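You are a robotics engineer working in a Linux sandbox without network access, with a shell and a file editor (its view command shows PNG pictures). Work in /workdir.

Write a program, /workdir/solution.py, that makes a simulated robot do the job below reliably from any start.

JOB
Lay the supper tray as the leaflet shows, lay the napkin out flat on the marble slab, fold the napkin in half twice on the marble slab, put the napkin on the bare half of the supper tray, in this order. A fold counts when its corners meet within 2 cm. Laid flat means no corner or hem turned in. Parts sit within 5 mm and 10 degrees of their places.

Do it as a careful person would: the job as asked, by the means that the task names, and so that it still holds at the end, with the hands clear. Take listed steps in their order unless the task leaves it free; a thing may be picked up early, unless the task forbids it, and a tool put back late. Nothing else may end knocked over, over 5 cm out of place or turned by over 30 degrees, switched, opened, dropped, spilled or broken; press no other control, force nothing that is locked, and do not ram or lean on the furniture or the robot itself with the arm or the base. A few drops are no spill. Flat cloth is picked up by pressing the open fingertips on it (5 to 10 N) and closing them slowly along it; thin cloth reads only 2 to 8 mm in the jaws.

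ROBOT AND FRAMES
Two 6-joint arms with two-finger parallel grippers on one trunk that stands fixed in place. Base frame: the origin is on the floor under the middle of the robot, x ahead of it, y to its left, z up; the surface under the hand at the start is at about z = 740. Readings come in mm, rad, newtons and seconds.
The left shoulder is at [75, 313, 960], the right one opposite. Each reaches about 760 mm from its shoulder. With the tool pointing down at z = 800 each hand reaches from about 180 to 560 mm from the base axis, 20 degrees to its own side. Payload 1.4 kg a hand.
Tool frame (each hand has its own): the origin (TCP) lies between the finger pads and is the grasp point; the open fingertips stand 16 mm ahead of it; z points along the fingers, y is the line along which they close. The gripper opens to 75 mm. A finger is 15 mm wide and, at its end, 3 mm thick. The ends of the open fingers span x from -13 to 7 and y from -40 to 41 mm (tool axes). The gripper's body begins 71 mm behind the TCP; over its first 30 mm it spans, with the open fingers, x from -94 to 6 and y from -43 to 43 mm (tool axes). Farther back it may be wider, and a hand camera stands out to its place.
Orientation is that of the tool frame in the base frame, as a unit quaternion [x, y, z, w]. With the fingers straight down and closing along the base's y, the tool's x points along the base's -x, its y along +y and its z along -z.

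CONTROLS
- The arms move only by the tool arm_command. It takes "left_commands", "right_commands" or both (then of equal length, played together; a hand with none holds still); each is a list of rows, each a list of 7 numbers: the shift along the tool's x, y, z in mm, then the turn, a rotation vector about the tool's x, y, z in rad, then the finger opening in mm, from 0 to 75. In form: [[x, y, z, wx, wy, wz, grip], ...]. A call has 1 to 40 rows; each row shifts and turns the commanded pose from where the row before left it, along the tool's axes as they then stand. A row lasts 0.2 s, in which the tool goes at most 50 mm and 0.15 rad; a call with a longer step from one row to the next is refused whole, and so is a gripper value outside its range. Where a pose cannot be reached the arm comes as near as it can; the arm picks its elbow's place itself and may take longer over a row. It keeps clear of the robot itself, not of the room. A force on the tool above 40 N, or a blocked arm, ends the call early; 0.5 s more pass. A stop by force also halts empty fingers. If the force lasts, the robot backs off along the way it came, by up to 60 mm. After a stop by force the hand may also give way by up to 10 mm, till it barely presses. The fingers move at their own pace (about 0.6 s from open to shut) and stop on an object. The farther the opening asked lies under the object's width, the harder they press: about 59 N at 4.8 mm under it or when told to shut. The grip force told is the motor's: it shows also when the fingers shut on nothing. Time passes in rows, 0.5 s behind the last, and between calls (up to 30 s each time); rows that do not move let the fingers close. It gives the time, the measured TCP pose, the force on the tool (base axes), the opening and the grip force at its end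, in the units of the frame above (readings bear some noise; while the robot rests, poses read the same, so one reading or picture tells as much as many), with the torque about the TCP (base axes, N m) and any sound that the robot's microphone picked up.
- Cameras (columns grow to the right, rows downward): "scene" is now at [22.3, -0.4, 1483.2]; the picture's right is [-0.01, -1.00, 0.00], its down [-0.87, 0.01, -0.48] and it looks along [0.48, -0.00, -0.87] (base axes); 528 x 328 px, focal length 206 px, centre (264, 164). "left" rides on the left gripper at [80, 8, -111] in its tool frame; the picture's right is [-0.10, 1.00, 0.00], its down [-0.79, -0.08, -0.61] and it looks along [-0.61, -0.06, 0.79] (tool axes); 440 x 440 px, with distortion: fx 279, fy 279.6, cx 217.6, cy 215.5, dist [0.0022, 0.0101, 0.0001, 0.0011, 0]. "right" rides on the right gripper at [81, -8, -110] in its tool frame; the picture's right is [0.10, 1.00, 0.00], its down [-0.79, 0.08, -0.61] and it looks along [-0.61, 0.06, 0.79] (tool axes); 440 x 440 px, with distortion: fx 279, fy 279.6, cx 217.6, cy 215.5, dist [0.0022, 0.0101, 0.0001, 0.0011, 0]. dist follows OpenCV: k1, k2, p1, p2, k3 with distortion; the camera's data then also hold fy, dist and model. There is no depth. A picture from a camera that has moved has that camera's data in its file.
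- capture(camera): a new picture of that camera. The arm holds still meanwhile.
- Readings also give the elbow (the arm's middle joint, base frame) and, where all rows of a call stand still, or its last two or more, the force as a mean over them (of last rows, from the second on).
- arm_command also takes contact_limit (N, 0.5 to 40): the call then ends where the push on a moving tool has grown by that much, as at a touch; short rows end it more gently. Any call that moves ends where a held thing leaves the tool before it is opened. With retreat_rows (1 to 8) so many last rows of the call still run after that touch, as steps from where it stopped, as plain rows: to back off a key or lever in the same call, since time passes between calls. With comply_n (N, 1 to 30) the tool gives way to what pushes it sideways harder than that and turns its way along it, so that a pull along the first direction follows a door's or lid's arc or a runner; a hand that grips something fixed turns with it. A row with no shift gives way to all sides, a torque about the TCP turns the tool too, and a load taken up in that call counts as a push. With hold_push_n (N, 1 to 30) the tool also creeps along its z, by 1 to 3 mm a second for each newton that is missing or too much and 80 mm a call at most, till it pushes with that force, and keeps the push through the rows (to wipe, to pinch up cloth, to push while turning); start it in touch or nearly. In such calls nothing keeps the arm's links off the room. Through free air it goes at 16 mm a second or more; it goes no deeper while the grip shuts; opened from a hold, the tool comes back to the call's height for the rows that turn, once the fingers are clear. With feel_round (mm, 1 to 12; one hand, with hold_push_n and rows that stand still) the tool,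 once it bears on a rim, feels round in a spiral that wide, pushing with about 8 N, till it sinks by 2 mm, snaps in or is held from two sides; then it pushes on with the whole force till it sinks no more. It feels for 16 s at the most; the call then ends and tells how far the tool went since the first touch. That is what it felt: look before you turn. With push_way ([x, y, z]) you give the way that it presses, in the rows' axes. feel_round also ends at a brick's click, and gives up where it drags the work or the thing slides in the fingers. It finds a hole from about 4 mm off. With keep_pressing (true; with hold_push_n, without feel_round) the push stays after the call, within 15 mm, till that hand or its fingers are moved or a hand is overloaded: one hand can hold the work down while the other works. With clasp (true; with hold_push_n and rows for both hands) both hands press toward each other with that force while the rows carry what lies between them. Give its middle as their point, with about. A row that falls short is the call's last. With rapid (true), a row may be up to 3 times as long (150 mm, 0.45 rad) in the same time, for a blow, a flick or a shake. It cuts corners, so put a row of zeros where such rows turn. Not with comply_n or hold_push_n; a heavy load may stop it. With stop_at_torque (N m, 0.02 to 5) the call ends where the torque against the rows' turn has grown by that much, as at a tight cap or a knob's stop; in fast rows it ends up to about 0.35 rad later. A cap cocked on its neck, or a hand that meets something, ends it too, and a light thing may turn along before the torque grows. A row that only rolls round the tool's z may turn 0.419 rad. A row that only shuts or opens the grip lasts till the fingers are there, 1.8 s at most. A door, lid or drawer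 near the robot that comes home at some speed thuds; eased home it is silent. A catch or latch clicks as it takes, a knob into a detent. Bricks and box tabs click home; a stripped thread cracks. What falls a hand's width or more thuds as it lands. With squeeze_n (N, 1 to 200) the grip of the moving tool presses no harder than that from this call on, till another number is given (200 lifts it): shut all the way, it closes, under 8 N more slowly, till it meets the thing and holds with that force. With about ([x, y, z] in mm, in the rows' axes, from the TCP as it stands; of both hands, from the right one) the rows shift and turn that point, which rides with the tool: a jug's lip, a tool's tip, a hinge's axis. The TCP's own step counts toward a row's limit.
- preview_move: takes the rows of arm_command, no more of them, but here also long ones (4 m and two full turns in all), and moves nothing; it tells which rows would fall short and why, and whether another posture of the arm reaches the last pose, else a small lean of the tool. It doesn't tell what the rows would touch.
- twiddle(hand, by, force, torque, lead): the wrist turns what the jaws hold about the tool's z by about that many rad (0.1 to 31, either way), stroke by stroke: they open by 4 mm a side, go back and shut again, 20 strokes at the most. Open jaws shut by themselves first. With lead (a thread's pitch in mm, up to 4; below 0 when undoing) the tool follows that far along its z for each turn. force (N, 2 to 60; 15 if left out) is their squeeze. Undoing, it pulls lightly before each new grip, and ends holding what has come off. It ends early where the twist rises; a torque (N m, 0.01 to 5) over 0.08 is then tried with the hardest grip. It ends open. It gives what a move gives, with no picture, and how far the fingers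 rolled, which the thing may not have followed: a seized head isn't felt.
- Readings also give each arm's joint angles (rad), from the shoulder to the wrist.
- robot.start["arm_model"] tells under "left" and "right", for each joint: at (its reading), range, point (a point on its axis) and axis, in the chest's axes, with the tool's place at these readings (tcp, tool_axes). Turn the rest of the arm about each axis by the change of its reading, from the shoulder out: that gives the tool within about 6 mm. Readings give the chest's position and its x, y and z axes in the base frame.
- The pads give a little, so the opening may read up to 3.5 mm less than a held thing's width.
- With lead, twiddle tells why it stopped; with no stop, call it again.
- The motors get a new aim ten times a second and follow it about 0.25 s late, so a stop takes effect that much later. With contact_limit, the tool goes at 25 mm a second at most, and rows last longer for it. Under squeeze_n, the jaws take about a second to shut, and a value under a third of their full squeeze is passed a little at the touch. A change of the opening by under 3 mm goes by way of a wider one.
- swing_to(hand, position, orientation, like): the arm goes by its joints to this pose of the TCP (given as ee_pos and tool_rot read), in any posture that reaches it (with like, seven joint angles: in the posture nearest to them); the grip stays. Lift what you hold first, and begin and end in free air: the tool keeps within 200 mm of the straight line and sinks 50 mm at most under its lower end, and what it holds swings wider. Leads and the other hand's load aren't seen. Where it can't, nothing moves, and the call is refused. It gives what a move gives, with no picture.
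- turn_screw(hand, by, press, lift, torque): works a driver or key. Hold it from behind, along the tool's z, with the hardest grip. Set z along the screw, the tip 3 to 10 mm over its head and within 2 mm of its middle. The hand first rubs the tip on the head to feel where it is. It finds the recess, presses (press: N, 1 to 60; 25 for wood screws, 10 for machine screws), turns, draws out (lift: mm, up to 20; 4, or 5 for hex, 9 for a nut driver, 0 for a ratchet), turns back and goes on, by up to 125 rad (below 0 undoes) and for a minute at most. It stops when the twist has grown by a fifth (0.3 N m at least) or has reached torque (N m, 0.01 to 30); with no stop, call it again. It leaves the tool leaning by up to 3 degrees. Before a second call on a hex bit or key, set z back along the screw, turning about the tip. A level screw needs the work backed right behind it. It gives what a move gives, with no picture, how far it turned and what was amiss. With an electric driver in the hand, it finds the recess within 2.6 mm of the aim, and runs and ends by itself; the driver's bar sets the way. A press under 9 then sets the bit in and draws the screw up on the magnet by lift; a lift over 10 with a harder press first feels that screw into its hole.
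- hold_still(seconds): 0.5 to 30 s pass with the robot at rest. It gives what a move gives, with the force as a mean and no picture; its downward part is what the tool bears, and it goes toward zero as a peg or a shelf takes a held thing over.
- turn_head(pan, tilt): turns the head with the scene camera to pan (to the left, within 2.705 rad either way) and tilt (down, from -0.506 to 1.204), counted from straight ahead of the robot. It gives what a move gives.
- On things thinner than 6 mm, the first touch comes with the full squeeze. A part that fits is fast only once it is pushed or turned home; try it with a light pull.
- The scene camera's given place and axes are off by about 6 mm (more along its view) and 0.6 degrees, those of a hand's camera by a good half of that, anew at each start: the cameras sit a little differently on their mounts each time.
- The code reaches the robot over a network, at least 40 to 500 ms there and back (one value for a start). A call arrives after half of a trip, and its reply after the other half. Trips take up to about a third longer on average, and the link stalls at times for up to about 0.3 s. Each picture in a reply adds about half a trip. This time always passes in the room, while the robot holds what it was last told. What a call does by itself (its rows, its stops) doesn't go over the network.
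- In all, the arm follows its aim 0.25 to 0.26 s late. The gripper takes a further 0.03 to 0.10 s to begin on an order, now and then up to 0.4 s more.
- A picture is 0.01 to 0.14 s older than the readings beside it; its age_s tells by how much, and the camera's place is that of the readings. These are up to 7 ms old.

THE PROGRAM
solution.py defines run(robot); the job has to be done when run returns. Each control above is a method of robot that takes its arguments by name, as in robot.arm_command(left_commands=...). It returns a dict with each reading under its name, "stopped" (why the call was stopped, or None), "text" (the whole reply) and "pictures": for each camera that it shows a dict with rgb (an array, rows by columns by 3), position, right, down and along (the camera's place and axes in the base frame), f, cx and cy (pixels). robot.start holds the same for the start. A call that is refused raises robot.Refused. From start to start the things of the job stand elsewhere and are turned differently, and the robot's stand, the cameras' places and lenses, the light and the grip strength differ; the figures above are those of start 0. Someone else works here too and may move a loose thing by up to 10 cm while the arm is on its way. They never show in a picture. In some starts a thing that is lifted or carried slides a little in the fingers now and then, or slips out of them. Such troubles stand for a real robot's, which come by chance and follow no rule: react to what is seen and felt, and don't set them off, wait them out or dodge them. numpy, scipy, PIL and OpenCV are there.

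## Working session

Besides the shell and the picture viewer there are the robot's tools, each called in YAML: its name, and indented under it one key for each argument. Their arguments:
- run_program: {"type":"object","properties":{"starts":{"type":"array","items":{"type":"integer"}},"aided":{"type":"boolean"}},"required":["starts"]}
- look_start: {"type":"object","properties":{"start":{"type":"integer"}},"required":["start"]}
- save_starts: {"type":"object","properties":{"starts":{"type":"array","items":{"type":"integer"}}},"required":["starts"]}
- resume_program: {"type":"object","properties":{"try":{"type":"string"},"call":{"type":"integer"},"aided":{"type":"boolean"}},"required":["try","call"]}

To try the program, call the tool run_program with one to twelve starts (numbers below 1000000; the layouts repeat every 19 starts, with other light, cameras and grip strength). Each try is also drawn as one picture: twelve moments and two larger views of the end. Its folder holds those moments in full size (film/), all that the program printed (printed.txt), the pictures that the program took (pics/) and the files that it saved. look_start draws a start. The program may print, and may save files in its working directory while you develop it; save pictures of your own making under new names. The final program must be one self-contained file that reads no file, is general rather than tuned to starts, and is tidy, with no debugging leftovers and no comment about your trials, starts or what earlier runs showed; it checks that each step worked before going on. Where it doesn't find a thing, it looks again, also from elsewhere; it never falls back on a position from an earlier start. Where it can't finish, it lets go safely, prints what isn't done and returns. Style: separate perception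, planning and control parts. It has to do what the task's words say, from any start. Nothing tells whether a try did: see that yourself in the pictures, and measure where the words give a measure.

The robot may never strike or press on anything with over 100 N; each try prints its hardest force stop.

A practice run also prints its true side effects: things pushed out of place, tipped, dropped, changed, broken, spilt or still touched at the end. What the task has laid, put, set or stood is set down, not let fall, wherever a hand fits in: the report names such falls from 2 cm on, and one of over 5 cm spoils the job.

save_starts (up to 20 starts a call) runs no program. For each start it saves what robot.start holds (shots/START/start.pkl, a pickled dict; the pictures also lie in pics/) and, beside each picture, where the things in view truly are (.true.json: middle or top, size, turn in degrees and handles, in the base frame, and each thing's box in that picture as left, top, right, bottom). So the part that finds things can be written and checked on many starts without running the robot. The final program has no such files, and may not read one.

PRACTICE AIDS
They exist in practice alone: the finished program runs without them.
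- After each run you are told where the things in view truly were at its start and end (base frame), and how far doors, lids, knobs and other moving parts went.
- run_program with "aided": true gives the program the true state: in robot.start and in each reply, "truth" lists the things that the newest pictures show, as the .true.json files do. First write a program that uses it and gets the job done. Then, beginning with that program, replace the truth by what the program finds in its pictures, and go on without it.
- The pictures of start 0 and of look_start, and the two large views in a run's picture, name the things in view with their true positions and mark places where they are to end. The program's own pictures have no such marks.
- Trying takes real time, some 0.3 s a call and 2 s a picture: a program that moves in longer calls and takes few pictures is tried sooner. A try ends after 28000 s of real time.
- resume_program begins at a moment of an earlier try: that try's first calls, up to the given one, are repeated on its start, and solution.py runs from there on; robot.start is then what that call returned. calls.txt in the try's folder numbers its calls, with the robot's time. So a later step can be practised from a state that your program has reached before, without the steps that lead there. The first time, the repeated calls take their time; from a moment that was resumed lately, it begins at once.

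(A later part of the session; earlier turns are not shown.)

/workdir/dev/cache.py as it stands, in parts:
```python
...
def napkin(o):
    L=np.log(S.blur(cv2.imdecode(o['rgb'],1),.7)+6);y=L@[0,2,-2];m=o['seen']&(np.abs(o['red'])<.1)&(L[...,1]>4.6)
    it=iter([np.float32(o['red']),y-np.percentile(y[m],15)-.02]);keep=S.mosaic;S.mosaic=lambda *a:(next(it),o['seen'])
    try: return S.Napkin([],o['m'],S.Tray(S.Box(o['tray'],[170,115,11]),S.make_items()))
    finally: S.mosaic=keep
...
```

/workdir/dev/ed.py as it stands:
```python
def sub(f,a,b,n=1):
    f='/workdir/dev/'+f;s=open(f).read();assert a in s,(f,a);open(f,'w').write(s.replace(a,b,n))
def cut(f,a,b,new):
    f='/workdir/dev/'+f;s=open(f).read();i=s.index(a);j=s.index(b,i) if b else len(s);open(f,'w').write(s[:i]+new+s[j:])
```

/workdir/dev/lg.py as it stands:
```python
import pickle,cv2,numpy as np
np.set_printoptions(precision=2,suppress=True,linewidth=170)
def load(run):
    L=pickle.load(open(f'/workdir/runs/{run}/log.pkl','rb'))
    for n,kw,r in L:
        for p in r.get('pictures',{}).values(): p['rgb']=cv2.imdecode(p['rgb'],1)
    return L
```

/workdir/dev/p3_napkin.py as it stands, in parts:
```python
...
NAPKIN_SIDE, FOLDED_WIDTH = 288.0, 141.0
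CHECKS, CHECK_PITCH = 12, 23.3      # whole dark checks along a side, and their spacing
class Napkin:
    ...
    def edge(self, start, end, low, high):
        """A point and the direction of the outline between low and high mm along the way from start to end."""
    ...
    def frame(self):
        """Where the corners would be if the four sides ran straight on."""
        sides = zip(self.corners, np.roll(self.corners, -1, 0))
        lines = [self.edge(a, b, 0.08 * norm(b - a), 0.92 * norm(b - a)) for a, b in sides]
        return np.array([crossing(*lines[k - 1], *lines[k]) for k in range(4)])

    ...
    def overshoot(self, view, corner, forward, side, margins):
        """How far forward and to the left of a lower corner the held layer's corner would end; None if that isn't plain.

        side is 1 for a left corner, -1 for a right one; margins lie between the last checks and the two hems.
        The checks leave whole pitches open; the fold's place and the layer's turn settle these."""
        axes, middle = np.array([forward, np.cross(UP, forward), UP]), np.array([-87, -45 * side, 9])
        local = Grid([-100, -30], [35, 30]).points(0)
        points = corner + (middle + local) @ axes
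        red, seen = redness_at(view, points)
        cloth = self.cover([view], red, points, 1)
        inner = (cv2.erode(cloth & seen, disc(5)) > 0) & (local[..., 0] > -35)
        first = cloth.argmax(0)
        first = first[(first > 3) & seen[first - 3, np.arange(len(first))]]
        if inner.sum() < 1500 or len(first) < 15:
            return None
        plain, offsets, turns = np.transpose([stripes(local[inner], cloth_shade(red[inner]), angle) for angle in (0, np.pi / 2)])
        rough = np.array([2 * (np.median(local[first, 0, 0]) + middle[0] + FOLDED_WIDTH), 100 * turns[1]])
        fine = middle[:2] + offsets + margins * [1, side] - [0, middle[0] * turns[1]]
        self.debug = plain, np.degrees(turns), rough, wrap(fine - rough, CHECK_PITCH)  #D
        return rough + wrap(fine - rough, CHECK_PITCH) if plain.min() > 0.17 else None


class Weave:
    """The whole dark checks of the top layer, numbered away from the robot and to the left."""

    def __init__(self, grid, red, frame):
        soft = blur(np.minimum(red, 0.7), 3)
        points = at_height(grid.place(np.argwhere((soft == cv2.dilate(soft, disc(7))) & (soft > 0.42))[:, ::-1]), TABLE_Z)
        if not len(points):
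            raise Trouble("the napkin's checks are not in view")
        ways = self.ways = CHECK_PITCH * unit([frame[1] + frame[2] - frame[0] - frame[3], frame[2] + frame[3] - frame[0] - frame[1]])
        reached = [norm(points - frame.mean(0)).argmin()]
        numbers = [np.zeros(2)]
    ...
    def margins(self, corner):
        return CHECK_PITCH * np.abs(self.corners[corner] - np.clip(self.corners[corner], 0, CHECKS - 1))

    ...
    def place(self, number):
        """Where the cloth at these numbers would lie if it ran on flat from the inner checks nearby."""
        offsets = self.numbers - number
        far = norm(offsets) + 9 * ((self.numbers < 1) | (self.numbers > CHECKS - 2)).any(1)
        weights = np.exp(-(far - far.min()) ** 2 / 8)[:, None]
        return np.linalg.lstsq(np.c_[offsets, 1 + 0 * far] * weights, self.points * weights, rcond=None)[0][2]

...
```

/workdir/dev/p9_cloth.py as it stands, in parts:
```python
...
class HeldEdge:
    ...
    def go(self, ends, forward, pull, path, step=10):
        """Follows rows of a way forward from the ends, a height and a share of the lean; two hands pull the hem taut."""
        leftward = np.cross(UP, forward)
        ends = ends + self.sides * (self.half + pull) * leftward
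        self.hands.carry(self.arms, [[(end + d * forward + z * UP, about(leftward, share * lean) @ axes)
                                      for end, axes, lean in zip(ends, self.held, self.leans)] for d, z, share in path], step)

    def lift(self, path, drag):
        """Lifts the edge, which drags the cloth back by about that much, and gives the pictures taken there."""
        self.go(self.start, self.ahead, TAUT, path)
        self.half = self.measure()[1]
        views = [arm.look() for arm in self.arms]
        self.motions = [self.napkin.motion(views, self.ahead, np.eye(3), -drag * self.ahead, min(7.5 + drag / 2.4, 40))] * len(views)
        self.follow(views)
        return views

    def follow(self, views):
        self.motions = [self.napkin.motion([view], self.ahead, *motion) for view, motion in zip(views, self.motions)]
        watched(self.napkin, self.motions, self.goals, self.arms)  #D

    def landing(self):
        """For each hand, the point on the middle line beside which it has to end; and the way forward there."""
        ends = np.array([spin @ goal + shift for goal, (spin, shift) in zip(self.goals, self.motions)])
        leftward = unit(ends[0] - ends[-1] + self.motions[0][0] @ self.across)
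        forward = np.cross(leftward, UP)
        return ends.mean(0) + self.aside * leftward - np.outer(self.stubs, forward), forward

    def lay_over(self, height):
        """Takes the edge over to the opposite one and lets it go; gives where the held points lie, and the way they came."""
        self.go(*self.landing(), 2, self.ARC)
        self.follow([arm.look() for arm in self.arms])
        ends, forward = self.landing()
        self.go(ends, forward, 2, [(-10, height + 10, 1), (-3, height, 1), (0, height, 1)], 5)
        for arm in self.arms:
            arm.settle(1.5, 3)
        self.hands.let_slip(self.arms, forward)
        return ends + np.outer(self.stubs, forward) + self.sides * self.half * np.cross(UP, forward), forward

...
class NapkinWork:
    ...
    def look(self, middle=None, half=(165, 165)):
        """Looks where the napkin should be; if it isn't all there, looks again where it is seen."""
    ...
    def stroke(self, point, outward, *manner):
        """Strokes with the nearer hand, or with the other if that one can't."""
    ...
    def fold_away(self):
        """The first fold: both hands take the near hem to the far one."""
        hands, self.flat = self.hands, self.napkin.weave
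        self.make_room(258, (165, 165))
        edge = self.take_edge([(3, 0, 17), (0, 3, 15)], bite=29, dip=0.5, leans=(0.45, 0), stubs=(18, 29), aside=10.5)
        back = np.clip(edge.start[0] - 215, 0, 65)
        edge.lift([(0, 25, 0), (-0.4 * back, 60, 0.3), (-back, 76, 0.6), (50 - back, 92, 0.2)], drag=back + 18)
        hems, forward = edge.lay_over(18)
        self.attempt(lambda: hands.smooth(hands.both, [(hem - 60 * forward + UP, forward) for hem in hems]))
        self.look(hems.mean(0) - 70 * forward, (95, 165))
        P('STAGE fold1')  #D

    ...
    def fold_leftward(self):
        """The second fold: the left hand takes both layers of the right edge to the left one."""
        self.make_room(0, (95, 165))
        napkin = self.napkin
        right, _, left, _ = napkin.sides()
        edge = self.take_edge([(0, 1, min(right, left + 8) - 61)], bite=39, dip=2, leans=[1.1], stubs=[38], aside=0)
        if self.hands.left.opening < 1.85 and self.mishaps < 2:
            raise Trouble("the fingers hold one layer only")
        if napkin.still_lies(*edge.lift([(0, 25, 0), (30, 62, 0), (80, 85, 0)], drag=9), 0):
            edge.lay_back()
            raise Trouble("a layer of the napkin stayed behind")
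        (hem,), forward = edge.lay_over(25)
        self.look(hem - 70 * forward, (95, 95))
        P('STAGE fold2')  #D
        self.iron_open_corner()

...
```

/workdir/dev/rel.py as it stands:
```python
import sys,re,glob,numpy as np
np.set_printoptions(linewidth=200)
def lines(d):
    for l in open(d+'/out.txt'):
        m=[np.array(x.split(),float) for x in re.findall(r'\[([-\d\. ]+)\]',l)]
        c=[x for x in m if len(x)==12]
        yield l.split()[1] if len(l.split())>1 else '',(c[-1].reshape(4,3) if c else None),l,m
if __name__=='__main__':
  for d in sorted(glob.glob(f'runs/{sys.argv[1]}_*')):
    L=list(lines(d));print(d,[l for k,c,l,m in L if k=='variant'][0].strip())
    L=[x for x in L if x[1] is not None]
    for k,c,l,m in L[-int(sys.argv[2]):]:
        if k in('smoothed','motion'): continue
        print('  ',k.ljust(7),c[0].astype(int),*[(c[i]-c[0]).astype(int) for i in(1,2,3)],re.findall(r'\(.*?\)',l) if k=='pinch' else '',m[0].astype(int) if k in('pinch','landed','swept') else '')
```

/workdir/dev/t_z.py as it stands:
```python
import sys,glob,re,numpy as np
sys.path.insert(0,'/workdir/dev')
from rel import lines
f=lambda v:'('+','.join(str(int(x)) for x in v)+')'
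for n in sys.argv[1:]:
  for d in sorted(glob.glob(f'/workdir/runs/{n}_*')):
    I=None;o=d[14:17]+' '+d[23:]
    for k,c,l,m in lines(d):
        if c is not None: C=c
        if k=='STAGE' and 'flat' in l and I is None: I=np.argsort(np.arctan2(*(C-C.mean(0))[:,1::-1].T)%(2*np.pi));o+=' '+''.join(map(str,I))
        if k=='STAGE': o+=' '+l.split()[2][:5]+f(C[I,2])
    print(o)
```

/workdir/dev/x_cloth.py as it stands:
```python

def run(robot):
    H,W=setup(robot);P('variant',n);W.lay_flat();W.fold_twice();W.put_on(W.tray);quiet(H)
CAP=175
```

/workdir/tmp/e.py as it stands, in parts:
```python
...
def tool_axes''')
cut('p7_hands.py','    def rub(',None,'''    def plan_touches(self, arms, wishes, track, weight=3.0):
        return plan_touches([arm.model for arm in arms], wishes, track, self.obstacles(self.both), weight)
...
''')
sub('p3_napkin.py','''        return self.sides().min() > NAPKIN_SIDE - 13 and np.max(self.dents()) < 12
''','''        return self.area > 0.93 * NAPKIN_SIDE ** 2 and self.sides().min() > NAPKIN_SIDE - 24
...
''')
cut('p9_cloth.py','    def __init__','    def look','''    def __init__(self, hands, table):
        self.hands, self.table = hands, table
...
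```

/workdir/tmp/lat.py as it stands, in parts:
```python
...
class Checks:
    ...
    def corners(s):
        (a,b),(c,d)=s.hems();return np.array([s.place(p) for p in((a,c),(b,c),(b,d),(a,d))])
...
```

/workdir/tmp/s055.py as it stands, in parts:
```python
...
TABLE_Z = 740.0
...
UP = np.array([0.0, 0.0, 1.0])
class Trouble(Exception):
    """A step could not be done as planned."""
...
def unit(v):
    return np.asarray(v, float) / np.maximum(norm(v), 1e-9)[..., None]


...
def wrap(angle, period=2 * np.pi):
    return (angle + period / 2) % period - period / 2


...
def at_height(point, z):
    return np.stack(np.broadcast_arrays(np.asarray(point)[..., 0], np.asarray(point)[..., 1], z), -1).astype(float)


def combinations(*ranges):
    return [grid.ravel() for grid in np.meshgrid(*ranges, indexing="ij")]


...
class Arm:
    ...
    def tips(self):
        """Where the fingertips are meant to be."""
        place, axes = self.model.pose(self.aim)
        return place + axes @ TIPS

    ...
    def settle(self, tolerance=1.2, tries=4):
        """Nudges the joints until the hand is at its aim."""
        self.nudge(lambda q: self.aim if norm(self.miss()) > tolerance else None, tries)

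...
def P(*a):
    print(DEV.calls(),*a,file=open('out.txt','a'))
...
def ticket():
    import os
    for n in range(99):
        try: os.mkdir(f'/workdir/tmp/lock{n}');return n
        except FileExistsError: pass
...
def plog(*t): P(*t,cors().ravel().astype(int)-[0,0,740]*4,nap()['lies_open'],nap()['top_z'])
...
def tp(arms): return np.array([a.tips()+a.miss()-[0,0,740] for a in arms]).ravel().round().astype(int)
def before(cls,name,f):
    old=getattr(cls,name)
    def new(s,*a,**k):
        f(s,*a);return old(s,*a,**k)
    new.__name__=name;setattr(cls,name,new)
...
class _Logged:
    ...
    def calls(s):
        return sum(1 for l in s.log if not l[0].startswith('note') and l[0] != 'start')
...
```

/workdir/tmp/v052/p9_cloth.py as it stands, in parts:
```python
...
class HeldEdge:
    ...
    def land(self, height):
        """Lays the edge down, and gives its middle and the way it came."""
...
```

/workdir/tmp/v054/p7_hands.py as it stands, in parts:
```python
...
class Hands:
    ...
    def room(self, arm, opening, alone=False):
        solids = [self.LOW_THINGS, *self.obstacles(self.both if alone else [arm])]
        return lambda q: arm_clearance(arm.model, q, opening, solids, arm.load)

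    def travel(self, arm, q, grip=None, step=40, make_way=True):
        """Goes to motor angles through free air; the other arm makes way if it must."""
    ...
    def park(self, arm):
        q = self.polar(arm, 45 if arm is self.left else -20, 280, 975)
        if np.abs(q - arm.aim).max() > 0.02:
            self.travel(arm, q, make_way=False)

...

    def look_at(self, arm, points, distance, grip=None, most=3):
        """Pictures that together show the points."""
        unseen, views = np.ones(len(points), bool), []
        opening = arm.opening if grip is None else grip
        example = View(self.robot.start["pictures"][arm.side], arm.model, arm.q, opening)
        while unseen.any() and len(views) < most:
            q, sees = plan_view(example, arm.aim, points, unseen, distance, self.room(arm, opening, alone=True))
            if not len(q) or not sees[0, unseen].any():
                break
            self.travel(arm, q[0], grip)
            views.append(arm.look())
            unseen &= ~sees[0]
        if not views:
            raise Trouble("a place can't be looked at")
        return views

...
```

```bash
cd /workdir; python3 dev/t_z.py 048 049 050 051 053 | sed 's/flat([^)]*)//; s/ 0123//' | grep fold2 | cut -c1-150
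```

```text
048 344  fold1(1,1,9,9) fold2(1,1,7,14) irone(1,1,2,3) hang(1,1,2,4) hang(1,1,2,5) hang(1,1,7,2) hang(2,1,6,1)
048 345  fold1(1,3,16,7) fold2(1,1,2,7) irone(1,1,1,3) hang(1,1,1,7) hang(1,1,1,7) hang(6,1,6,15)
048 349  fold1(1,1,12,3) hang(1,2,8,9) hang(1,2,6,9) hang(1,2,12,7) fold2(1,2,4,4) irone(1,2,19,3) hang(1,1,15,15)
048 350  fold1(1,2,14,11) fold2(1,2,16,9) irone(1,2,14,2) hang(14,17,22,3) hang(1,2,9,5) hang(1,10,11,6) hang(1,3,11,3)
048 363  fold1(3,1,5,6) hang(1,1,10,3) hang(1,1,7,2) hang(1,2,8,2) fold2(1,1,19,23) irone(1,1,1,7) hang(1,3,8,9) hang(2,1,5,10)
048 364  fold1(1,2,13,12) hang(3,3,9,13) hang(5,4,9,14) hang(6,3,10,13) fold2(6,3,14,1) irone(5,3,14,1) hang(5,2,14,1) hang(5,3,14,2)
048 369  fold1(3,3,8,7) hang(3,2,8,8) hang(5,3,8,9) hang(6,4,9,11) fold2(5,4,18,4) irone(4,3,18,3) hang(1,1,17,2) hang(1,1,19,1)
048 382  fold1(1,1,8,10) fold2(1,2,3,4) irone(1,1,2,2) hang(1,1,1,1) hang(1,1,1,2)
048 383  fold1(1,2,1,11) fold2(1,1,15,17) irone(1,1,5,5) hang(1,1,10,3) hang(1,1,13,4) hang(1,1,12,4)
048 387  fold1(1,1,7,2) hang(4,1,11,9) hang(4,2,7,12) hang(3,2,5,13) fold2(3,2,20,1) irone(2,2,18,3) hang(5,7,19,1) hang(14,7,43,26)
048 388  fold1(1,3,2,4) fold2(1,1,2,12) irone(1,1,2,5) hang(1,1,3,5) hang(1,1,3,6) hang(1,1,2,1)
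049 401  fold1(2,2,13,9) fold2(1,1,1,13) irone(1,1,1,2) stret(1,1,1,2) even(1,1,1,1) tray(9,9,9,9)
049 402  fold1(1,1,15,6) fold2(1,1,14,13) irone(1,1,7,12) stret(1,1,9,11) tray(9,9,17,19)
049 403  fold1(2,8,3,10) fold1(1,1,13,9) fold2(1,1,18,20) irone(1,1,3,9) stret(1,1,2,10) even(1,1,5,9) tray(9,9,16,12)
049 406  fold1(1,1,13,7) fold2(1,1,2,9) irone(1,1,1,6) stret(1,1,1,6) even(1,1,1,4) even(1,1,1,5) even(1,2,2,5) tray(1,3,0,1) tray(9,12,1,9)
049 407  fold1(1,36,2,11) fold1(2,2,6,6) fold2(1,1,9,11) irone(1,1,25,13) stret(0,0,22,17) tray(7,5,2,1) tray(16,1,9,16) tray(16,1,9,16) tray(16,1,9,1
049 408  fold1(1,3,10,8) fold2(1,1,10,7) irone(1,1,1,3) stret(1,1,2,3) even(1,1,2,1) even(1,3,16,1) even(1,1,23,1) tray(14,11,32,16) tray(14,11,32,16)
049 409  fold1(1,3,7,6) fold2(1,3,6,5) irone(1,3,13,1) stret(1,3,13,1) even(1,3,5,3) even(1,3,3,5) even(1,2,2,8) tray(1,3,3,4) tray(1,3,3,4) tray(1,3,
049 410  fold1(3,15,12,8) fold2(3,8,9,5) irone(2,7,8,6) stret(2,7,8,6) tray(11,18,19,15) tray(11,18,19,15) tray(11,18,19,15)
049 412  fold1(1,1,10,5) fold2(1,1,12,13) irone(1,1,3,5) stret(1,1,3,4) tray(9,9,21,22)
049 413  fold1(1,1,1,9) fold2(1,1,14,13) irone(1,2,11,9) stret(1,1,13,10) tray(1,11,0,0) tray(9,9,9,20) tray(9,9,9,20) tray(9,9,9,20)
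049 416  fold1(1,2,7,7) fold2(1,2,15,6) irone(1,1,6,4) stret(1,1,11,7) even(1,1,7,2) even(1,2,7,2) even(1,2,9,1) tray(9,10,16,9)
050 418  fold1(1,1,14,12) fold2(1,1,4,9) irone(1,1,2,2) tray(9,10,11,10)
050 419  fold1(2,3,17,10) fold2(2,2,2,4) irone(1,1,1,1) tray(10,10,10,11)
050 421  fold1(1,1,11,9) fold2(1,1,14,11) irone(1,1,1,1) tray(9,9,9,9)
050 423  fold1(3,3,8,7) fold2(2,2,20,15) irone(1,1,2,5) tray(9,9,10,13)
050 424  fold1(5,4,11,2) fold2(3,2,13,22) irone(2,1,1,10) irone(2,1,1,10) irone(1,1,1,11)
050 432  fold1(1,1,17,7) fold2(1,1,3,7) irone(1,1,1,5) tray(9,9,9,13)
050 434  fold1(1,2,11,7) fold2(1,2,3,4) irone(1,2,2,3) tray(9,9,11,12)
050 436  fold1(1,6,33,9) fold1(1,1,14,9) fold2(1,1,4,14) irone(1,1,3,11) even(1,1,1,5) even(1,1,1,6) tray(9,9,11,13)
051 437  fold1(1,1,16,8) fold2(1,1,4,13) irone(1,1,1,5) tray(9,9,9,15)
051 439  fold1(1,1,3,8) fold2(1,1,24,9) irone(1,1,5,19) tray(9,9,13,22)
051 440  fold1(33,1,3,13) fold1(19,1,5,10) fold2(8,1,23,15) irone(4,1,13,6) even(4,1,3,4) tray(11,9,11,12)
051 444  fold1(1,2,10,7) fold2(1,1,1,2) irone(1,1,1,2) tray(9,10,9,10)
051 445  fold1(12,1,5,12) fold2(6,1,20,5) irone(3,1,8,2) tray(11,9,14,11)
051 446  fold1(1,1,4,6) fold2(1,1,10,12) irone(1,1,8,7) tray(9,9,17,10)
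051 448  fold1(1,1,17,8) fold2(1,1,4,20) irone(1,1,1,3) tray(9,9,9,10)
051 449  fold1(4,1,8,13) fold2(4,1,2,1) irone(3,1,1,1) tray(26,9,22,19)
051 451  fold1(10,1,6,16) fold2(1,1,11,6) irone(2,1,7,1) even(2,1,13,1) even(2,1,16,1) tray(11,9,17,9)
053 515  fold1(1,2,16,14) fold2(1,2,2,17) irone(1,2,1,6) irone(1,2,1,5) even(1,2,1,9) tray(26,21,21,18)
053 516  fold1(4,21,12,4) fold2(3,15,13,22) irone(2,3,7,16) tray(11,11,14,23)
053 520  fold1(1,1,10,10) fold2(1,1,7,16) irone(1,1,1,5) tray(9,9,9,13)
053 534  fold1(1,1,9,15) fold2(1,1,1,7) irone(1,2,1,5) even(1,1,1,7) even(1,2,1,6) even(1,2,3,5) tray(9,10,11,14)
053 539  fold1(2,16,12,4) fold2(1,6,10,18) irone(1,4,3,10) tray(9,11,13,18)
053 540  fold1(2,7,2,4) fold2(2,10,13,11) irone(1,3,4,7) even(2,4,4,7) even(1,3,4,6) even(2,3,4,6) tray(10,17,16,15)
053 558  fold1(1,2,16,8) fold2(1,1,1,12) irone(1,1,1,9) tray(9,9,9,16)
053 577  fold1(1,5,4,8) fold2(1,1,12,18) irone(1,2,5,13) tray(9,10,14,22)
053 596  fold1(1,1,16,7) fold2(1,1,2,11) irone(1,1,1,7) tray(9,9,9,16)
```

```bash
cd /workdir; sed -n 152,170p runs/055_start711/calls.txt | cut -c1-120; cd dev; python3 - <<'E'
from lg import *
for r in ('051_start437','051_start448'):
    L=[l for l in pickle.load(open(f'/workdir/runs/{r}/log.pkl','rb')) if not l[0].startswith('note')];t=0;last=None;o=[]
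    for i,(n,kw,x) in enumerate(L):
        t=x.get('time_s',t);N=[a for a in x.get('truth') or [] if a['name']=='napkin']
        if not N: continue
        c=np.array(N[0]['own_corners']);z=N[0]['top_z']
        if last is None or np.abs(c-last[1]).max()>3:
            if last is not None and prev[0]-last[0]>18: o.append(f'{last[0]:.0f}-{prev[0]:.0f}s top {last[2]}->{prev[2]} dz {(prev[1]-last[1])[:,2]}')
            last=t,c,z
        prev=t,c,z
    print(r,*o,sep='\n  ')
E
```

```text
152 374.5 s arm_command
153 375.8 s arm_command
154 377.1 s arm_command
155 382.7 s arm_command
156 384.4 s arm_command
157 388.7 s arm_command
158 389.0 s capture
159 394.1 s arm_command
160 394.4 s capture
161 399.1 s arm_command
162 400.5 s arm_command
163 401.9 s arm_command
164 403.2 s arm_command
165 410.6 s arm_command
166 410.9 s capture
167 413.9 s arm_command
168 418.0 s arm_command
169 418.2 s capture
170 425.5 s arm_command
051_start437
  0-460s top 800.0->800.0 dz [0. 0. 0. 0.]
  488-517s top 789.0->789.0 dz [0. 0. 0. 0.]
  556-586s top 767.0->767.0 dz [0. 0. 0. 3.]
  620-652s top 756.0->756.0 dz [0. 0. 0. 0.]
  678-711s top 755.0->755.0 dz [0. 0. 0. 0.]
  750-770s top 766.0->766.0 dz [0. 0. 0. 0.]
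  779-801s top 766.0->766.0 dz [0. 0. 0. 0.]
  831-852s top 774.0->774.0 dz [0. 0. 0. 0.]
  859-902s top 763.0->763.0 dz [0. 0. 0. 0.]
051_start448
  0-533s top 800.0->800.0 dz [0. 0. 0. 0.]
  554-579s top 788.0->788.0 dz [ 0.  0.  0. -1.]
  621-654s top 770.0->770.0 dz [0. 0. 0. 0.]
  692-721s top 760.0->760.0 dz [0. 0. 0. 0.]
  777-802s top 758.0->758.0 dz [ 0.  0. -1.  0.]
  834-854s top 775.0->775.0 dz [0. 0. 0. 0.]
  860-902s top 773.0->773.0 dz [ 0.  0.  0. -2.]
```

```bash
cd /workdir/dev; PYTHONPATH=. python3 - <<'E'
from ed import *
f='p3_napkin.py'
sub(f,"would end; None if that isn't plain.","would end, if that is plain.")
sub(f,"""len(first) < 15:
            return None""","""len(first) < 15:
            P('blind', inner.sum(), len(first))  #D
            return np.zeros(2)""")
cut(f,"        rough = np.array([2 *","\n\nclass Weave","""        rough = np.array([1.7 * (np.median(local[first, 0, 0]) + middle[0] + FOLDED_WIDTH), 85 * turns[1]])
        fine = wrap(middle[:2] + offsets + margins * [1, side] - [0, middle[0] * turns[1]] - rough, CHECK_PITCH)
        P('over', np.round(rough + fine), 'rough', np.round(rough), 'turns', np.degrees(turns), np.round(100 * plain))  #D
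        return (rough + fine * (1 - (2 * fine / CHECK_PITCH) ** 6)) * (plain.min() > 0.17)
""")
f='p7_hands.py'
sub(f,"grip=None, most=3):","grip=None, most=3, make_way=True):")
sub(f,"self.room(arm, opening, alone=True))","self.room(arm, opening, alone=make_way))")
sub(f,"            self.travel(arm, q[0], grip)\n            views.append(arm.look())\n            unseen","            self.travel(arm, q[0], grip, make_way=make_way)\n            views.append(arm.look())\n            unseen")
f='p9_cloth.py'
sub(f,"""        self.follow(views)
        return views

    def follow(self, views):
""","""        return self.follow(views)

    def follow(self, views=None):
        views = views or [arm.look() for arm in self.arms]
""")
sub(f,"self.goals, self.arms)  #D\n","self.goals, self.arms)  #D\n        return views\n")
cut(f,"    def lay_over(self, height):","        self.hands.let_slip",'''    def land(self, height, arc):
        if arc:
            self.go(*self.landing(), 2, arc)
            self.follow()
        self.go(*self.landing(), 2, [(-10, height + 10, 1), (-3, height, 1), (0, height, 1)], 5)
        for arm in self.arms:
            arm.settle(1.5, 3)

    def inspect(self):
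        """Pictures of the landed layer. Two hands take them themselves; a single one leans too much, so the other helps."""
        hands, views = self.hands, []
        if len(self.arms) == 2:
            return self.follow()
        points = at_height(hands.left.tips(), TABLE_Z) + np.array(combinations([-25, 20, 65], [-130, -60, 0], [10])).T
        with suppress(Trouble):
            views = hands.look_at(hands.right, points, 250, 0, most=1, make_way=False)
        hands.park(hands.right)
        return views

    def misses(self, corners):
        """By how much each held corner overshoots, and the edge lies too far to the left; a skew fold shifts it sideways."""
        found = [self.napkin.overshoot(view, spin @ corner + shift, spin @ self.ahead, *rest)
                 for view, (spin, shift), (corner, *rest) in zip(self.inspect(), self.motions, corners)]
        over, aside = np.clip(found or [[0, 0]], -22, 22).T
        return over, aside[0] if len(over) == 1 else (over[1] - over[0]) / 4

    def lay_over(self, height, corners):
        """Takes the edge over to the opposite one, anew until it fits the corners there, and lets it go.

        Gives where the held points lie, and the way they came."""
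        self.land(height, self.ARC)
        for tolerance in (4, 5, 7):
            over, aside = self.misses(corners)
            plog('miss', np.round(over), round(aside), tp(self.arms))  #D
            if max(np.abs(over).max(), abs(aside)) < tolerance:
                break
            self.stubs, self.aside = self.stubs + 0.9 * over, self.aside - 0.9 * aside
            self.land(height, [self.ARC[k] for k in (2, 1, 2)] * int(max(*over, abs(aside)) > 3))
        else:  #D
            plog('miss', *map(np.round, self.misses(corners)), tp(self.arms))  #D
        ends, forward = self.landing()
''')
sub(f,"stubs=(18, 29), aside=10.5)","stubs=(20, 34), aside=6.5)")
sub(f,"        hems, forward = edge.lay_over(18)\n","""        weave = self.napkin.weave
        hems, forward = edge.lay_over(18, [(weave.place(weave.corners[far]), side, weave.margins(near)) for far, side, near in ((2, 1, 3), (1, -1, 0))])
""")
sub(f,"stubs=[38], aside=0)","stubs=[39], aside=-2)")
sub(f,"edge.lay_over(25)","edge.lay_over(25, [(napkin.frame()[2], -1, self.flat.margins(1)[::-1])])")
E
cat > x_full.py <<'E'

n=ticket()
def _no_redo(s,steps=()):
    if steps: raise Trouble('no redo')
def _cap(s,*a):
    if CAP and DEV.calls()>CAP and not hasattr(s,'flat'): raise Trouble('cap')
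CAP=0
before(NapkinWork,'lay_flat',_no_redo)
before(NapkinWork,'look',_cap)
before(TrayWork,'lay_all',lambda s:P('variant',n))
def _corner(s):
    f=s.napkin.frame();o=unit(f[2]-f[0]);s.stroke(f[2]-66*o+2*UP,o);s.look(s.napkin.middle,(95,95));P('STAGE corner')
before(NapkinWork,'even_up',_corner)
E
cat > t_mi.py <<'E'
import sys,glob,re,numpy as np
sys.path.insert(0,'/workdir/dev')
from rel import lines
f=lambda v:'('+','.join(str(int(x)) for x in v)+')'
for n in sys.argv[1:]:
  A=[];B=[]
  for d in sorted(glob.glob(f'/workdir/runs/{n}_*')):
    I=None;o='';ov=[]
    for k,c,l,m in lines(d):
        if c is not None: C=c
        if k=='STAGE' and 'flat' in l and I is None: I=np.argsort(np.arctan2(*(C-C.mean(0))[:,1::-1].T)%(2*np.pi))
        if k=='pinch': o='';ov=[]
        if k=='over': ov.append(f'{m[0][0]:.0f}~{m[1][0]:.0f},{m[0][1]:.0f}~{m[1][1]:.0f}'+('?' if m[3].min()<25 else ''))
        if k=='blind': ov.append('blind')
        if k=='miss': o+=' ['+' '.join(ov)+']';ov=[]
        if k=='STAGE' and o and 'fold1' in l: c=C[I];A.append(d[23:]+o+' -> '+f((c[1]-c[0])[:2])+f((c[2]-c[3])[:2]));o=''
        if k=='STAGE' and o and 'ironed' in l: c=C[I];e=c[2:].mean(0)-c[:2].mean(0);B.append(d[23:]+o+' -> '+f([e[1],-e[0]])+' C-D'+f(c[2]-c[3]));o=''
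  print(*A,'',*B,sep='\n')
E
sed -i 's/^S.Napkin.still_lies=.*/&\nS.Napkin.overshoot=lambda s,*a,o=S.Napkin.overshoot:o(s,*a)*0+np.random.normal(0,6,2)/' fake.py
cd ..; sh b.sh x_full.py x_cloth.py; timeout 200 python3 dev/fake.py 8 2>&1 | tail -8; grep -E "miss|over|blind|TROUB" tmp/out.txt | cut -c1-70 | tail -22
```

```text
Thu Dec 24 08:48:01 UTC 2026
real time 35 cpu 31 MB 322
8 ['13 [(2.5, -39, 0', '28 [(2.5, 88, -14), (2.5, 120, 10', '60 [(2.5, -22, 20), (2.5, -22, -9', '88 [(2.5, -89, 0), (2.5, 89, 10', '137 [(2.5, 0, 0', '203 [(2.5, -45, 0'] 

103 blind 4140 0
103 blind 4140 0
103 miss [-6.  9.] 4 [447 287  21 432  17  22] [353 191   1 363  66   
115 blind 4140 0
115 blind 4140 0
115 miss [3. 4.] 0 [452 283  21 423  14  22] [353 191   1 363  66   1 
148 blind 0 0
148 miss [7.] -2 [372 239  27] [353 191   1 363  66   1 297  11   1 22
157 blind 0 0
157 miss [-4.] 2 [371 232  27] [353 191   1 363  66   1 297  11   1 22
```

run_program:
  starts: [729,730,743,744,748,749,762,763,767,781]
  aided: true

```text
start 729: the program ran to its end; ended at 808 s after 329 calls; force stops 0; side effects: none; picture: runs/056_start729/film.png
truly, at the start (base frame, mm): pudding cup middle [439.0, 497.0, 777.0], turned -133.0 degrees; cream bottle middle [298.0, 679.0, 780.0], turned -99.0 degrees; cinnamon shaker middle [463.0, 595.0, 779.0], turned 175.0 degrees; pudding spoon middle [234.0, 567.0, 765.0], turned -93.0 degrees; napkin middle [332.0, 263.0, 758.0], its own corners [[353.0, 341.0, 741.0], [363.0, 216.0, 741.0], [297.0, 161.0, 741.0], [220.0, 309.0, 741.0]], 32% lying open; marble slab top [365.0, 280.0, 740.0], turned -90.0 degrees; bare half of the supper tray top [286.0, -50.0, 748.0], turned -90.0 degrees; supper tray middle [350.0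, -50.0, 752.0], turned -90.0 degrees; serving board middle [329.0, 559.0, 750.0], turned -93.0 degrees
truly, at the end (base frame, mm): pudding cup middle [438.0, 521.0, 777.0], turned -142.0 degrees; cream bottle middle [298.0, 679.0, 780.0], turned -99.0 degrees; cinnamon shaker middle [502.0, 600.0, 755.0], turned 90.0 degrees; pudding spoon middle [234.0, 567.0, 765.0], turned -92.0 degrees; napkin middle [287.0, -41.0, 753.0], its own corners [[336.0, 33.0, 749.0], [354.0, 23.0, 749.0], [316.0, 64.0, 763.0], [351.0, 32.0, 749.0]], 28% lying open; marble slab top [365.0, 280.0, 740.0], turned -90.0 degrees; bare half of the supper tray top [286.0, -50.0, 748.0], turned -90.0 degrees
truly, parts that move: left lid clip turns from 0 (shut) to 70 (open) degrees: 70 at the start, 70 to 70 on the way, 70 at the end; little cooker dial turns from 0 (shut) to 180 (open) degrees: 0 at the start, 0 to 0 on the way, 0 at the end
real time 1851 cpu 73 MB 529

start 730: the program ran to its end; ended at 760 s after 291 calls; force stops 0; side effects: none; picture: runs/056_start730/film.png
truly, at the start (base frame, mm): pudding cup middle [359.0, 544.0, 767.0], turned 29.0 degrees; cream bottle middle [171.0, 486.0, 780.0], turned -166.0 degrees; cinnamon shaker middle [448.0, 401.0, 779.0], turned -92.0 degrees; pudding spoon middle [257.0, 385.0, 765.0], turned -85.0 degrees; napkin middle [332.0, 113.0, 758.0], its own corners [[353.0, 191.0, 741.0], [363.0, 66.0, 741.0], [297.0, 11.0, 741.0], [220.0, 159.0, 741.0]], 32% lying open; marble slab top [365.0, 130.0, 740.0], turned -90.0 degrees; bare half of the supper tray top [286.0, -200.0, 748.0], turned -90.0 degrees; supper tray middle [350.0, -200.0, 752.0], turned -90.0 degrees; serving board middle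 [352.0, 391.0, 750.0], turned -85.0 degrees
truly, at the end (base frame, mm): pudding cup middle [359.0, 544.0, 767.0], turned 29.0 degrees; cream bottle middle [171.0, 486.0, 780.0], turned -166.0 degrees; cinnamon shaker middle [448.0, 401.0, 779.0], turned -92.0 degrees; pudding spoon middle [257.0, 385.0, 765.0], turned -85.0 degrees; napkin middle [283.0, -221.0, 752.0], its own corners [[368.0, -165.0, 749.0], [368.0, -163.0, 749.0], [355.0, -160.0, 752.0], [352.0, -163.0, 753.0]], 26% lying open; marble slab top [365.0, 130.0, 740.0], turned -90.0 degrees; bare half of the supper tray top [286.0, -200.0, 748.0], turned -90.0 degrees
truly, parts that move: left lid clip turns from 0 (shut) to 70 (open) degrees: 70 at the start, 70 to 70 on the way, 70 at the end
real time 1623 cpu 73 MB 481

start 743: the program ran to its end; ended at 662 s after 267 calls; force stops 0; side effects: none; picture: runs/056_start743/film.png
truly, at the start (base frame, mm): pudding cup middle [500.0, 589.0, 767.0], turned 71.0 degrees; cream bottle middle [296.0, 707.0, 790.0], turned -2.0 degrees; cinnamon shaker middle [398.0, 712.0, 769.0], turned -132.0 degrees; pudding spoon middle [220.0, 666.0, 765.0], turned -108.0 degrees; napkin middle [332.0, 313.0, 758.0], its own corners [[353.0, 391.0, 741.0], [363.0, 266.0, 741.0], [297.0, 211.0, 741.0], [220.0, 359.0, 741.0]], 32% lying open; bare half of the supper tray top [286.0, 0.0, 748.0], turned -90.0 degrees; supper tray middle [350.0, 0.0, 752.0], turned -90.0 degrees; serving board middle [309.0, 633.0, 750.0], turned -108.0 degrees
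truly, at the end (base frame, mm): pudding cup middle [500.0, 589.0, 767.0], turned 71.0 degrees; cream bottle middle [296.0, 707.0, 790.0], turned -2.0 degrees; cinnamon shaker middle [398.0, 712.0, 769.0], turned -132.0 degrees; pudding spoon middle [220.0, 666.0, 765.0], turned -108.0 degrees; napkin middle [284.0, -1.0, 752.0], its own corners [[352.0, 74.0, 749.0], [349.0, 77.0, 749.0], [346.0, 78.0, 750.0], [349.0, 60.0, 753.0]], 25% lying open; marble slab top [365.0, 330.0, 740.0], turned -90.0 degrees; bare half of the supper tray top [286.0, 0.0, 748.0], turned -90.0 degrees
truly, parts that move: left lid clip turns from 0 (shut) to 70 (open) degrees: 70 at the start, 70 to 70 on the way, 70 at the end; little cooker dial turns from 0 (shut) to 180 (open) degrees: 0 at the start, 0 to 0 on the way, 0 at the end
real time 1457 cpu 66 MB 499

start 744: the program ran to its end; ended at 645 s after 258 calls; force stops 0; side effects: none; picture: runs/056_start744/film.png
truly, at the start (base frame, mm): pudding cup middle [571.0, 608.0, 767.0], turned 56.0 degrees; cream bottle middle [408.0, 746.0, 759.0], turned -171.0 degrees; cinnamon shaker middle [337.0, 726.0, 755.0], turned 12.0 degrees; pudding spoon middle [305.0, 595.0, 765.0], turned -79.0 degrees; napkin middle [382.0, 313.0, 758.0], its own corners [[403.0, 391.0, 741.0], [413.0, 266.0, 741.0], [347.0, 211.0, 741.0], [270.0, 359.0, 741.0]], 32% lying open; marble slab top [415.0, 330.0, 740.0], turned -90.0 degrees; bare half of the supper tray top [336.0, 0.0, 748.0], turned -90.0 degrees; supper tray middle [400.0, 0.0, 752.0], turned -90.0 degrees; serving board middle [399.0, 609.0, 750.0], turned -79.0 degrees
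truly, at the end (base frame, mm): pudding cup middle [571.0, 608.0, 767.0], turned 56.0 degrees; cream bottle middle [408.0, 746.0, 759.0], turned -171.0 degrees; cinnamon shaker middle [337.0, 726.0, 755.0], turned 12.0 degrees; pudding spoon middle [305.0, 595.0, 765.0], turned -79.0 degrees; napkin middle [334.0, 9.0, 752.0], its own corners [[392.0, 86.0, 749.0], [384.0, 88.0, 749.0], [370.0, 104.0, 750.0], [391.0, 85.0, 753.0]], 27% lying open; marble slab top [415.0, 330.0, 740.0], turned -90.0 degrees; bare half of the supper tray top [336.0, 0.0, 748.0], turned -90.0 degrees
truly, parts that move: left lid clip turns from 0 (shut) to 70 (open) degrees: 70 at the start, 70 to 70 on the way, 70 at the end; right lid clip turns from 0 (shut) to 70 (open) degrees: 70 at the start, 70 to 70 on the way, 70 at the end
real time 1503 cpu 75 MB 537

start 748: the program ran to its end; ended at 687 s after 269 calls; force stops 0; side effects: none; picture: runs/056_start748/film.png
truly, at the start (base frame, mm): pudding cup middle [439.0, 497.0, 777.0], turned -133.0 degrees; cream bottle middle [298.0, 679.0, 780.0], turned -99.0 degrees; cinnamon shaker middle [463.0, 595.0, 779.0], turned 175.0 degrees; pudding spoon middle [234.0, 567.0, 765.0], turned -93.0 degrees; napkin middle [332.0, 263.0, 758.0], its own corners [[353.0, 341.0, 741.0], [363.0, 216.0, 741.0], [297.0, 161.0, 741.0], [220.0, 309.0, 741.0]], 32% lying open; marble slab top [365.0, 280.0, 740.0], turned -90.0 degrees; bare half of the supper tray top [286.0, -50.0, 748.0], turned -90.0 degrees; supper tray middle [350.0, -50.0, 752.0], turned -90.0 degrees; serving board middle [329.0, 559.0, 750.0], turned -93.0 degrees
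truly, at the end (base frame, mm): pudding cup middle [437.0, 498.0, 777.0], turned -135.0 degrees; cream bottle middle [298.0, 679.0, 780.0], turned -99.0 degrees; cinnamon shaker middle [463.0, 596.0, 779.0], turned 174.0 degrees; pudding spoon middle [234.0, 567.0, 765.0], turned -92.0 degrees; napkin middle [288.0, -50.0, 752.0], its own corners [[355.0, 20.0, 749.0], [354.0, 22.0, 749.0], [351.0, 24.0, 750.0], [352.0, 21.0, 753.0]], 25% lying open; marble slab top [365.0, 280.0, 740.0], turned -90.0 degrees
truly, parts that move: left lid clip turns from 0 (shut) to 70 (open) degrees: 70 at the start, 70 to 70 on the way, 70 at the end
real time 1584 cpu 68 MB 480

start 749: the program ran to its end; ended at 613 s after 258 calls; force stops 0; side effects: none; picture: runs/056_start749/film.png
truly, at the start (base frame, mm): pudding cup middle [359.0, 544.0, 767.0], turned 29.0 degrees; cream bottle middle [171.0, 486.0, 780.0], turned -167.0 degrees; cinnamon shaker middle [448.0, 400.0, 779.0], turned -92.0 degrees; pudding spoon middle [258.0, 385.0, 765.0], turned -85.0 degrees; napkin middle [332.0, 113.0, 758.0], its own corners [[353.0, 191.0, 741.0], [363.0, 66.0, 741.0], [297.0, 11.0, 741.0], [220.0, 159.0, 741.0]], 32% lying open; marble slab top [365.0, 130.0, 740.0], turned -90.0 degrees; bare half of the supper tray top [286.0, -200.0, 748.0], turned -90.0 degrees; serving board middle [352.0, 391.0, 750.0], turned -85.0 degrees; supper tray middle [350.0, -200.0, 752.0], turned -90.0 degrees
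truly, at the end (base frame, mm): pudding cup middle [359.0, 544.0, 767.0], turned 29.0 degrees; cream bottle middle [171.0, 486.0, 780.0], turned -167.0 degrees; pudding spoon middle [258.0, 385.0, 765.0], turned -85.0 degrees; napkin middle [295.0, -229.0, 752.0], its own corners [[374.0, -180.0, 749.0], [372.0, -176.0, 749.0], [382.0, -181.0, 749.0], [383.0, -183.0, 751.0]], 26% lying open; marble slab top [365.0, 130.0, 740.0], turned -90.0 degrees; bare half of the supper tray top [286.0, -200.0, 748.0], turned -90.0 degrees
truly, parts that move: left lid clip turns from 0 (shut) to 70 (open) degrees: 70 at the start, 70 to 70 on the way, 70 at the end
real time 1313 cpu 64 MB 488

start 762: the program ran to its end; ended at 688 s after 282 calls; force stops 0; side effects: none; picture: runs/056_start762/film.png
truly, at the start (base frame, mm): pudding cup middle [499.0, 589.0, 767.0], turned 72.0 degrees; cream bottle middle [296.0, 707.0, 790.0], turned -2.0 degrees; cinnamon shaker middle [398.0, 713.0, 769.0], turned -132.0 degrees; pudding spoon middle [219.0, 666.0, 765.0], turned -108.0 degrees; napkin middle [332.0, 313.0, 758.0], its own corners [[353.0, 391.0, 741.0], [363.0, 266.0, 741.0], [296.0, 211.0, 741.0], [219.0, 359.0, 741.0]], 32% lying open; marble slab top [365.0, 330.0, 740.0], turned -90.0 degrees; bare half of the supper tray top [286.0, 0.0, 748.0], turned -90.0 degrees; supper tray middle [350.0, 0.0, 752.0], turned -90.0 degrees; serving board middle [309.0, 633.0, 750.0], turned -108.0 degrees
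truly, at the end (base frame, mm): pudding cup middle [499.0, 589.0, 767.0], turned 72.0 degrees; cream bottle middle [296.0, 707.0, 790.0], turned -2.0 degrees; cinnamon shaker middle [398.0, 713.0, 769.0], turned -132.0 degrees; pudding spoon middle [219.0, 666.0, 765.0], turned -108.0 degrees; napkin middle [283.0, 17.0, 752.0], its own corners [[342.0, 86.0, 751.0], [332.0, 89.0, 750.0], [334.0, 113.0, 763.0], [336.0, 106.0, 762.0]], 28% lying open; marble slab top [365.0, 330.0, 740.0], turned -90.0 degrees; bare half of the supper tray top [286.0, 0.0, 748.0], turned -90.0 degrees
truly, parts that move: left lid clip turns from 0 (shut) to 70 (open) degrees: 70 at the start, 70 to 70 on the way, 70 at the end
real time 1610 cpu 73 MB 486

start 763: the program ran to its end; ended at 689 s after 284 calls; force stops 0; side effects: none; picture: runs/056_start763/film.png
truly, at the start (base frame, mm): pudding cup middle [571.0, 608.0, 767.0], turned 56.0 degrees; cream bottle middle [408.0, 746.0, 759.0], turned -171.0 degrees; cinnamon shaker middle [337.0, 726.0, 755.0], turned 12.0 degrees; pudding spoon middle [305.0, 595.0, 765.0], turned -79.0 degrees; napkin middle [382.0, 313.0, 758.0], its own corners [[403.0, 391.0, 741.0], [413.0, 266.0, 741.0], [347.0, 211.0, 741.0], [270.0, 359.0, 741.0]], 32% lying open; bare half of the supper tray top [336.0, 0.0, 748.0], turned -90.0 degrees; supper tray middle [400.0, 0.0, 752.0], turned -90.0 degrees; serving board middle [399.0, 609.0, 750.0], turned -79.0 degrees
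truly, at the end (base frame, mm): pudding cup middle [571.0, 608.0, 767.0], turned 56.0 degrees; cream bottle middle [408.0, 746.0, 759.0], turned -171.0 degrees; cinnamon shaker middle [337.0, 726.0, 755.0], turned 12.0 degrees; pudding spoon middle [305.0, 595.0, 765.0], turned -79.0 degrees; napkin middle [328.0, 21.0, 752.0], its own corners [[358.0, 106.0, 751.0], [364.0, 103.0, 750.0], [384.0, 109.0, 764.0], [394.0, 94.0, 749.0]], 28% lying open; marble slab top [415.0, 330.0, 740.0], turned -90.0 degrees; bare half of the supper tray top [336.0, 0.0, 748.0], turned -90.0 degrees
truly, parts that move: left lid clip turns from 0 (shut) to 70 (open) degrees: 70 at the start, 70 to 70 on the way, 70 at the end; right lid clip turns from 0 (shut) to 70 (open) degrees: 70 at the start, 70 to 70 on the way, 70 at the end
real time 1401 cpu 68 MB 488

start 767: the program ran to its end; ended at 484 s after 183 calls; force stops 0; side effects: none; picture: runs/056_start767/film.png
truly, at the start (base frame, mm): pudding cup middle [439.0, 498.0, 777.0], turned -133.0 degrees; cream bottle middle [298.0, 679.0, 780.0], turned -99.0 degrees; cinnamon shaker middle [463.0, 596.0, 779.0], turned 175.0 degrees; pudding spoon middle [234.0, 567.0, 765.0], turned -92.0 degrees; napkin middle [332.0, 263.0, 758.0], its own corners [[353.0, 341.0, 741.0], [363.0, 216.0, 741.0], [296.0, 161.0, 741.0], [219.0, 309.0, 741.0]], 32% lying open; marble slab top [365.0, 280.0, 740.0], turned -90.0 degrees; bare half of the supper tray top [286.0, -50.0, 748.0], turned -90.0 degrees; supper tray middle [350.0, -50.0, 752.0], turned -90.0 degrees; serving board middle [328.0, 559.0, 750.0], turned -92.0 degrees
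truly, at the end (base frame, mm): pudding cup middle [439.0, 498.0, 777.0], turned -133.0 degrees; cream bottle middle [298.0, 679.0, 780.0], turned -99.0 degrees; cinnamon shaker middle [463.0, 596.0, 779.0], turned 175.0 degrees; pudding spoon middle [234.0, 567.0, 765.0], turned -92.0 degrees; napkin middle [340.0, 257.0, 746.0], its own corners [[510.0, 358.0, 748.0], [240.0, 399.0, 763.0], [233.0, 131.0, 741.0], [380.0, 195.0, 744.0]], 67% lying open; marble slab top [365.0, 280.0, 740.0], turned -90.0 degrees; bare half of the supper tray top [286.0, -50.0, 748.0], turned -90.0 degrees; supper tray middle [350.0, -50.0, 752.0], turned -90.0 degrees; serving board middle [328.0, 559.0, 750.0], turned -92.0 degrees; supper tray leaflet middle [689.0, 327.0, 873.0], turned -75.0 degrees
truly, parts that move: left lid clip turns from 0 (shut) to 70 (open) degrees: 70 at the start, 70 to 70 on the way, 70 at the end; right lid clip turns from 0 (shut) to 70 (open) degrees: 70 at the start, 70 to 70 on the way, 70 at the end
CRASH Trouble('cap')
real time 909 cpu 39 MB 490

start 781: the program ran to its end; ended at 688 s after 255 calls; force stops 0; side effects: none; picture: runs/056_start781/film.png
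truly, at the start (base frame, mm): pudding cup middle [499.0, 589.0, 767.0], turned 72.0 degrees; cream bottle middle [296.0, 707.0, 790.0], turned -2.0 degrees; cinnamon shaker middle [398.0, 713.0, 769.0], turned -132.0 degrees; pudding spoon middle [219.0, 666.0, 765.0], turned -108.0 degrees; napkin middle [332.0, 313.0, 758.0], its own corners [[353.0, 391.0, 741.0], [363.0, 266.0, 741.0], [296.0, 211.0, 741.0], [219.0, 359.0, 741.0]], 32% lying open; marble slab top [365.0, 330.0, 740.0], turned -90.0 degrees; bare half of the supper tray top [286.0, 0.0, 748.0], turned -90.0 degrees; supper tray middle [350.0, 0.0, 752.0], turned -90.0 degrees; serving board middle [309.0, 633.0, 750.0], turned -108.0 degrees
truly, at the end (base frame, mm): pudding cup middle [499.0, 589.0, 767.0], turned 72.0 degrees; cream bottle middle [296.0, 707.0, 790.0], turned -2.0 degrees; cinnamon shaker middle [398.0, 713.0, 769.0], turned -132.0 degrees; napkin middle [283.0, 12.0, 752.0], its own corners [[338.0, 99.0, 750.0], [342.0, 94.0, 750.0], [325.0, 98.0, 761.0], [334.0, 87.0, 752.0]], 26% lying open; bare half of the supper tray top [286.0, 0.0, 748.0], turned -90.0 degrees
truly, parts that move: left lid clip turns from 0 (shut) to 70 (open) degrees: 70 at the start, 70 to 70 on the way, 70 at the end; little cooker dial turns from 0 (shut) to 180 (open) degrees: 0 at the start, 0 to 0 on the way, 0 at the end; right lid clip turns from 0 (shut) to 70 (open) degrees: 70 at the start, 70 to 70 on the way, 70 at the end
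real time 1471 cpu 64 MB 525
```

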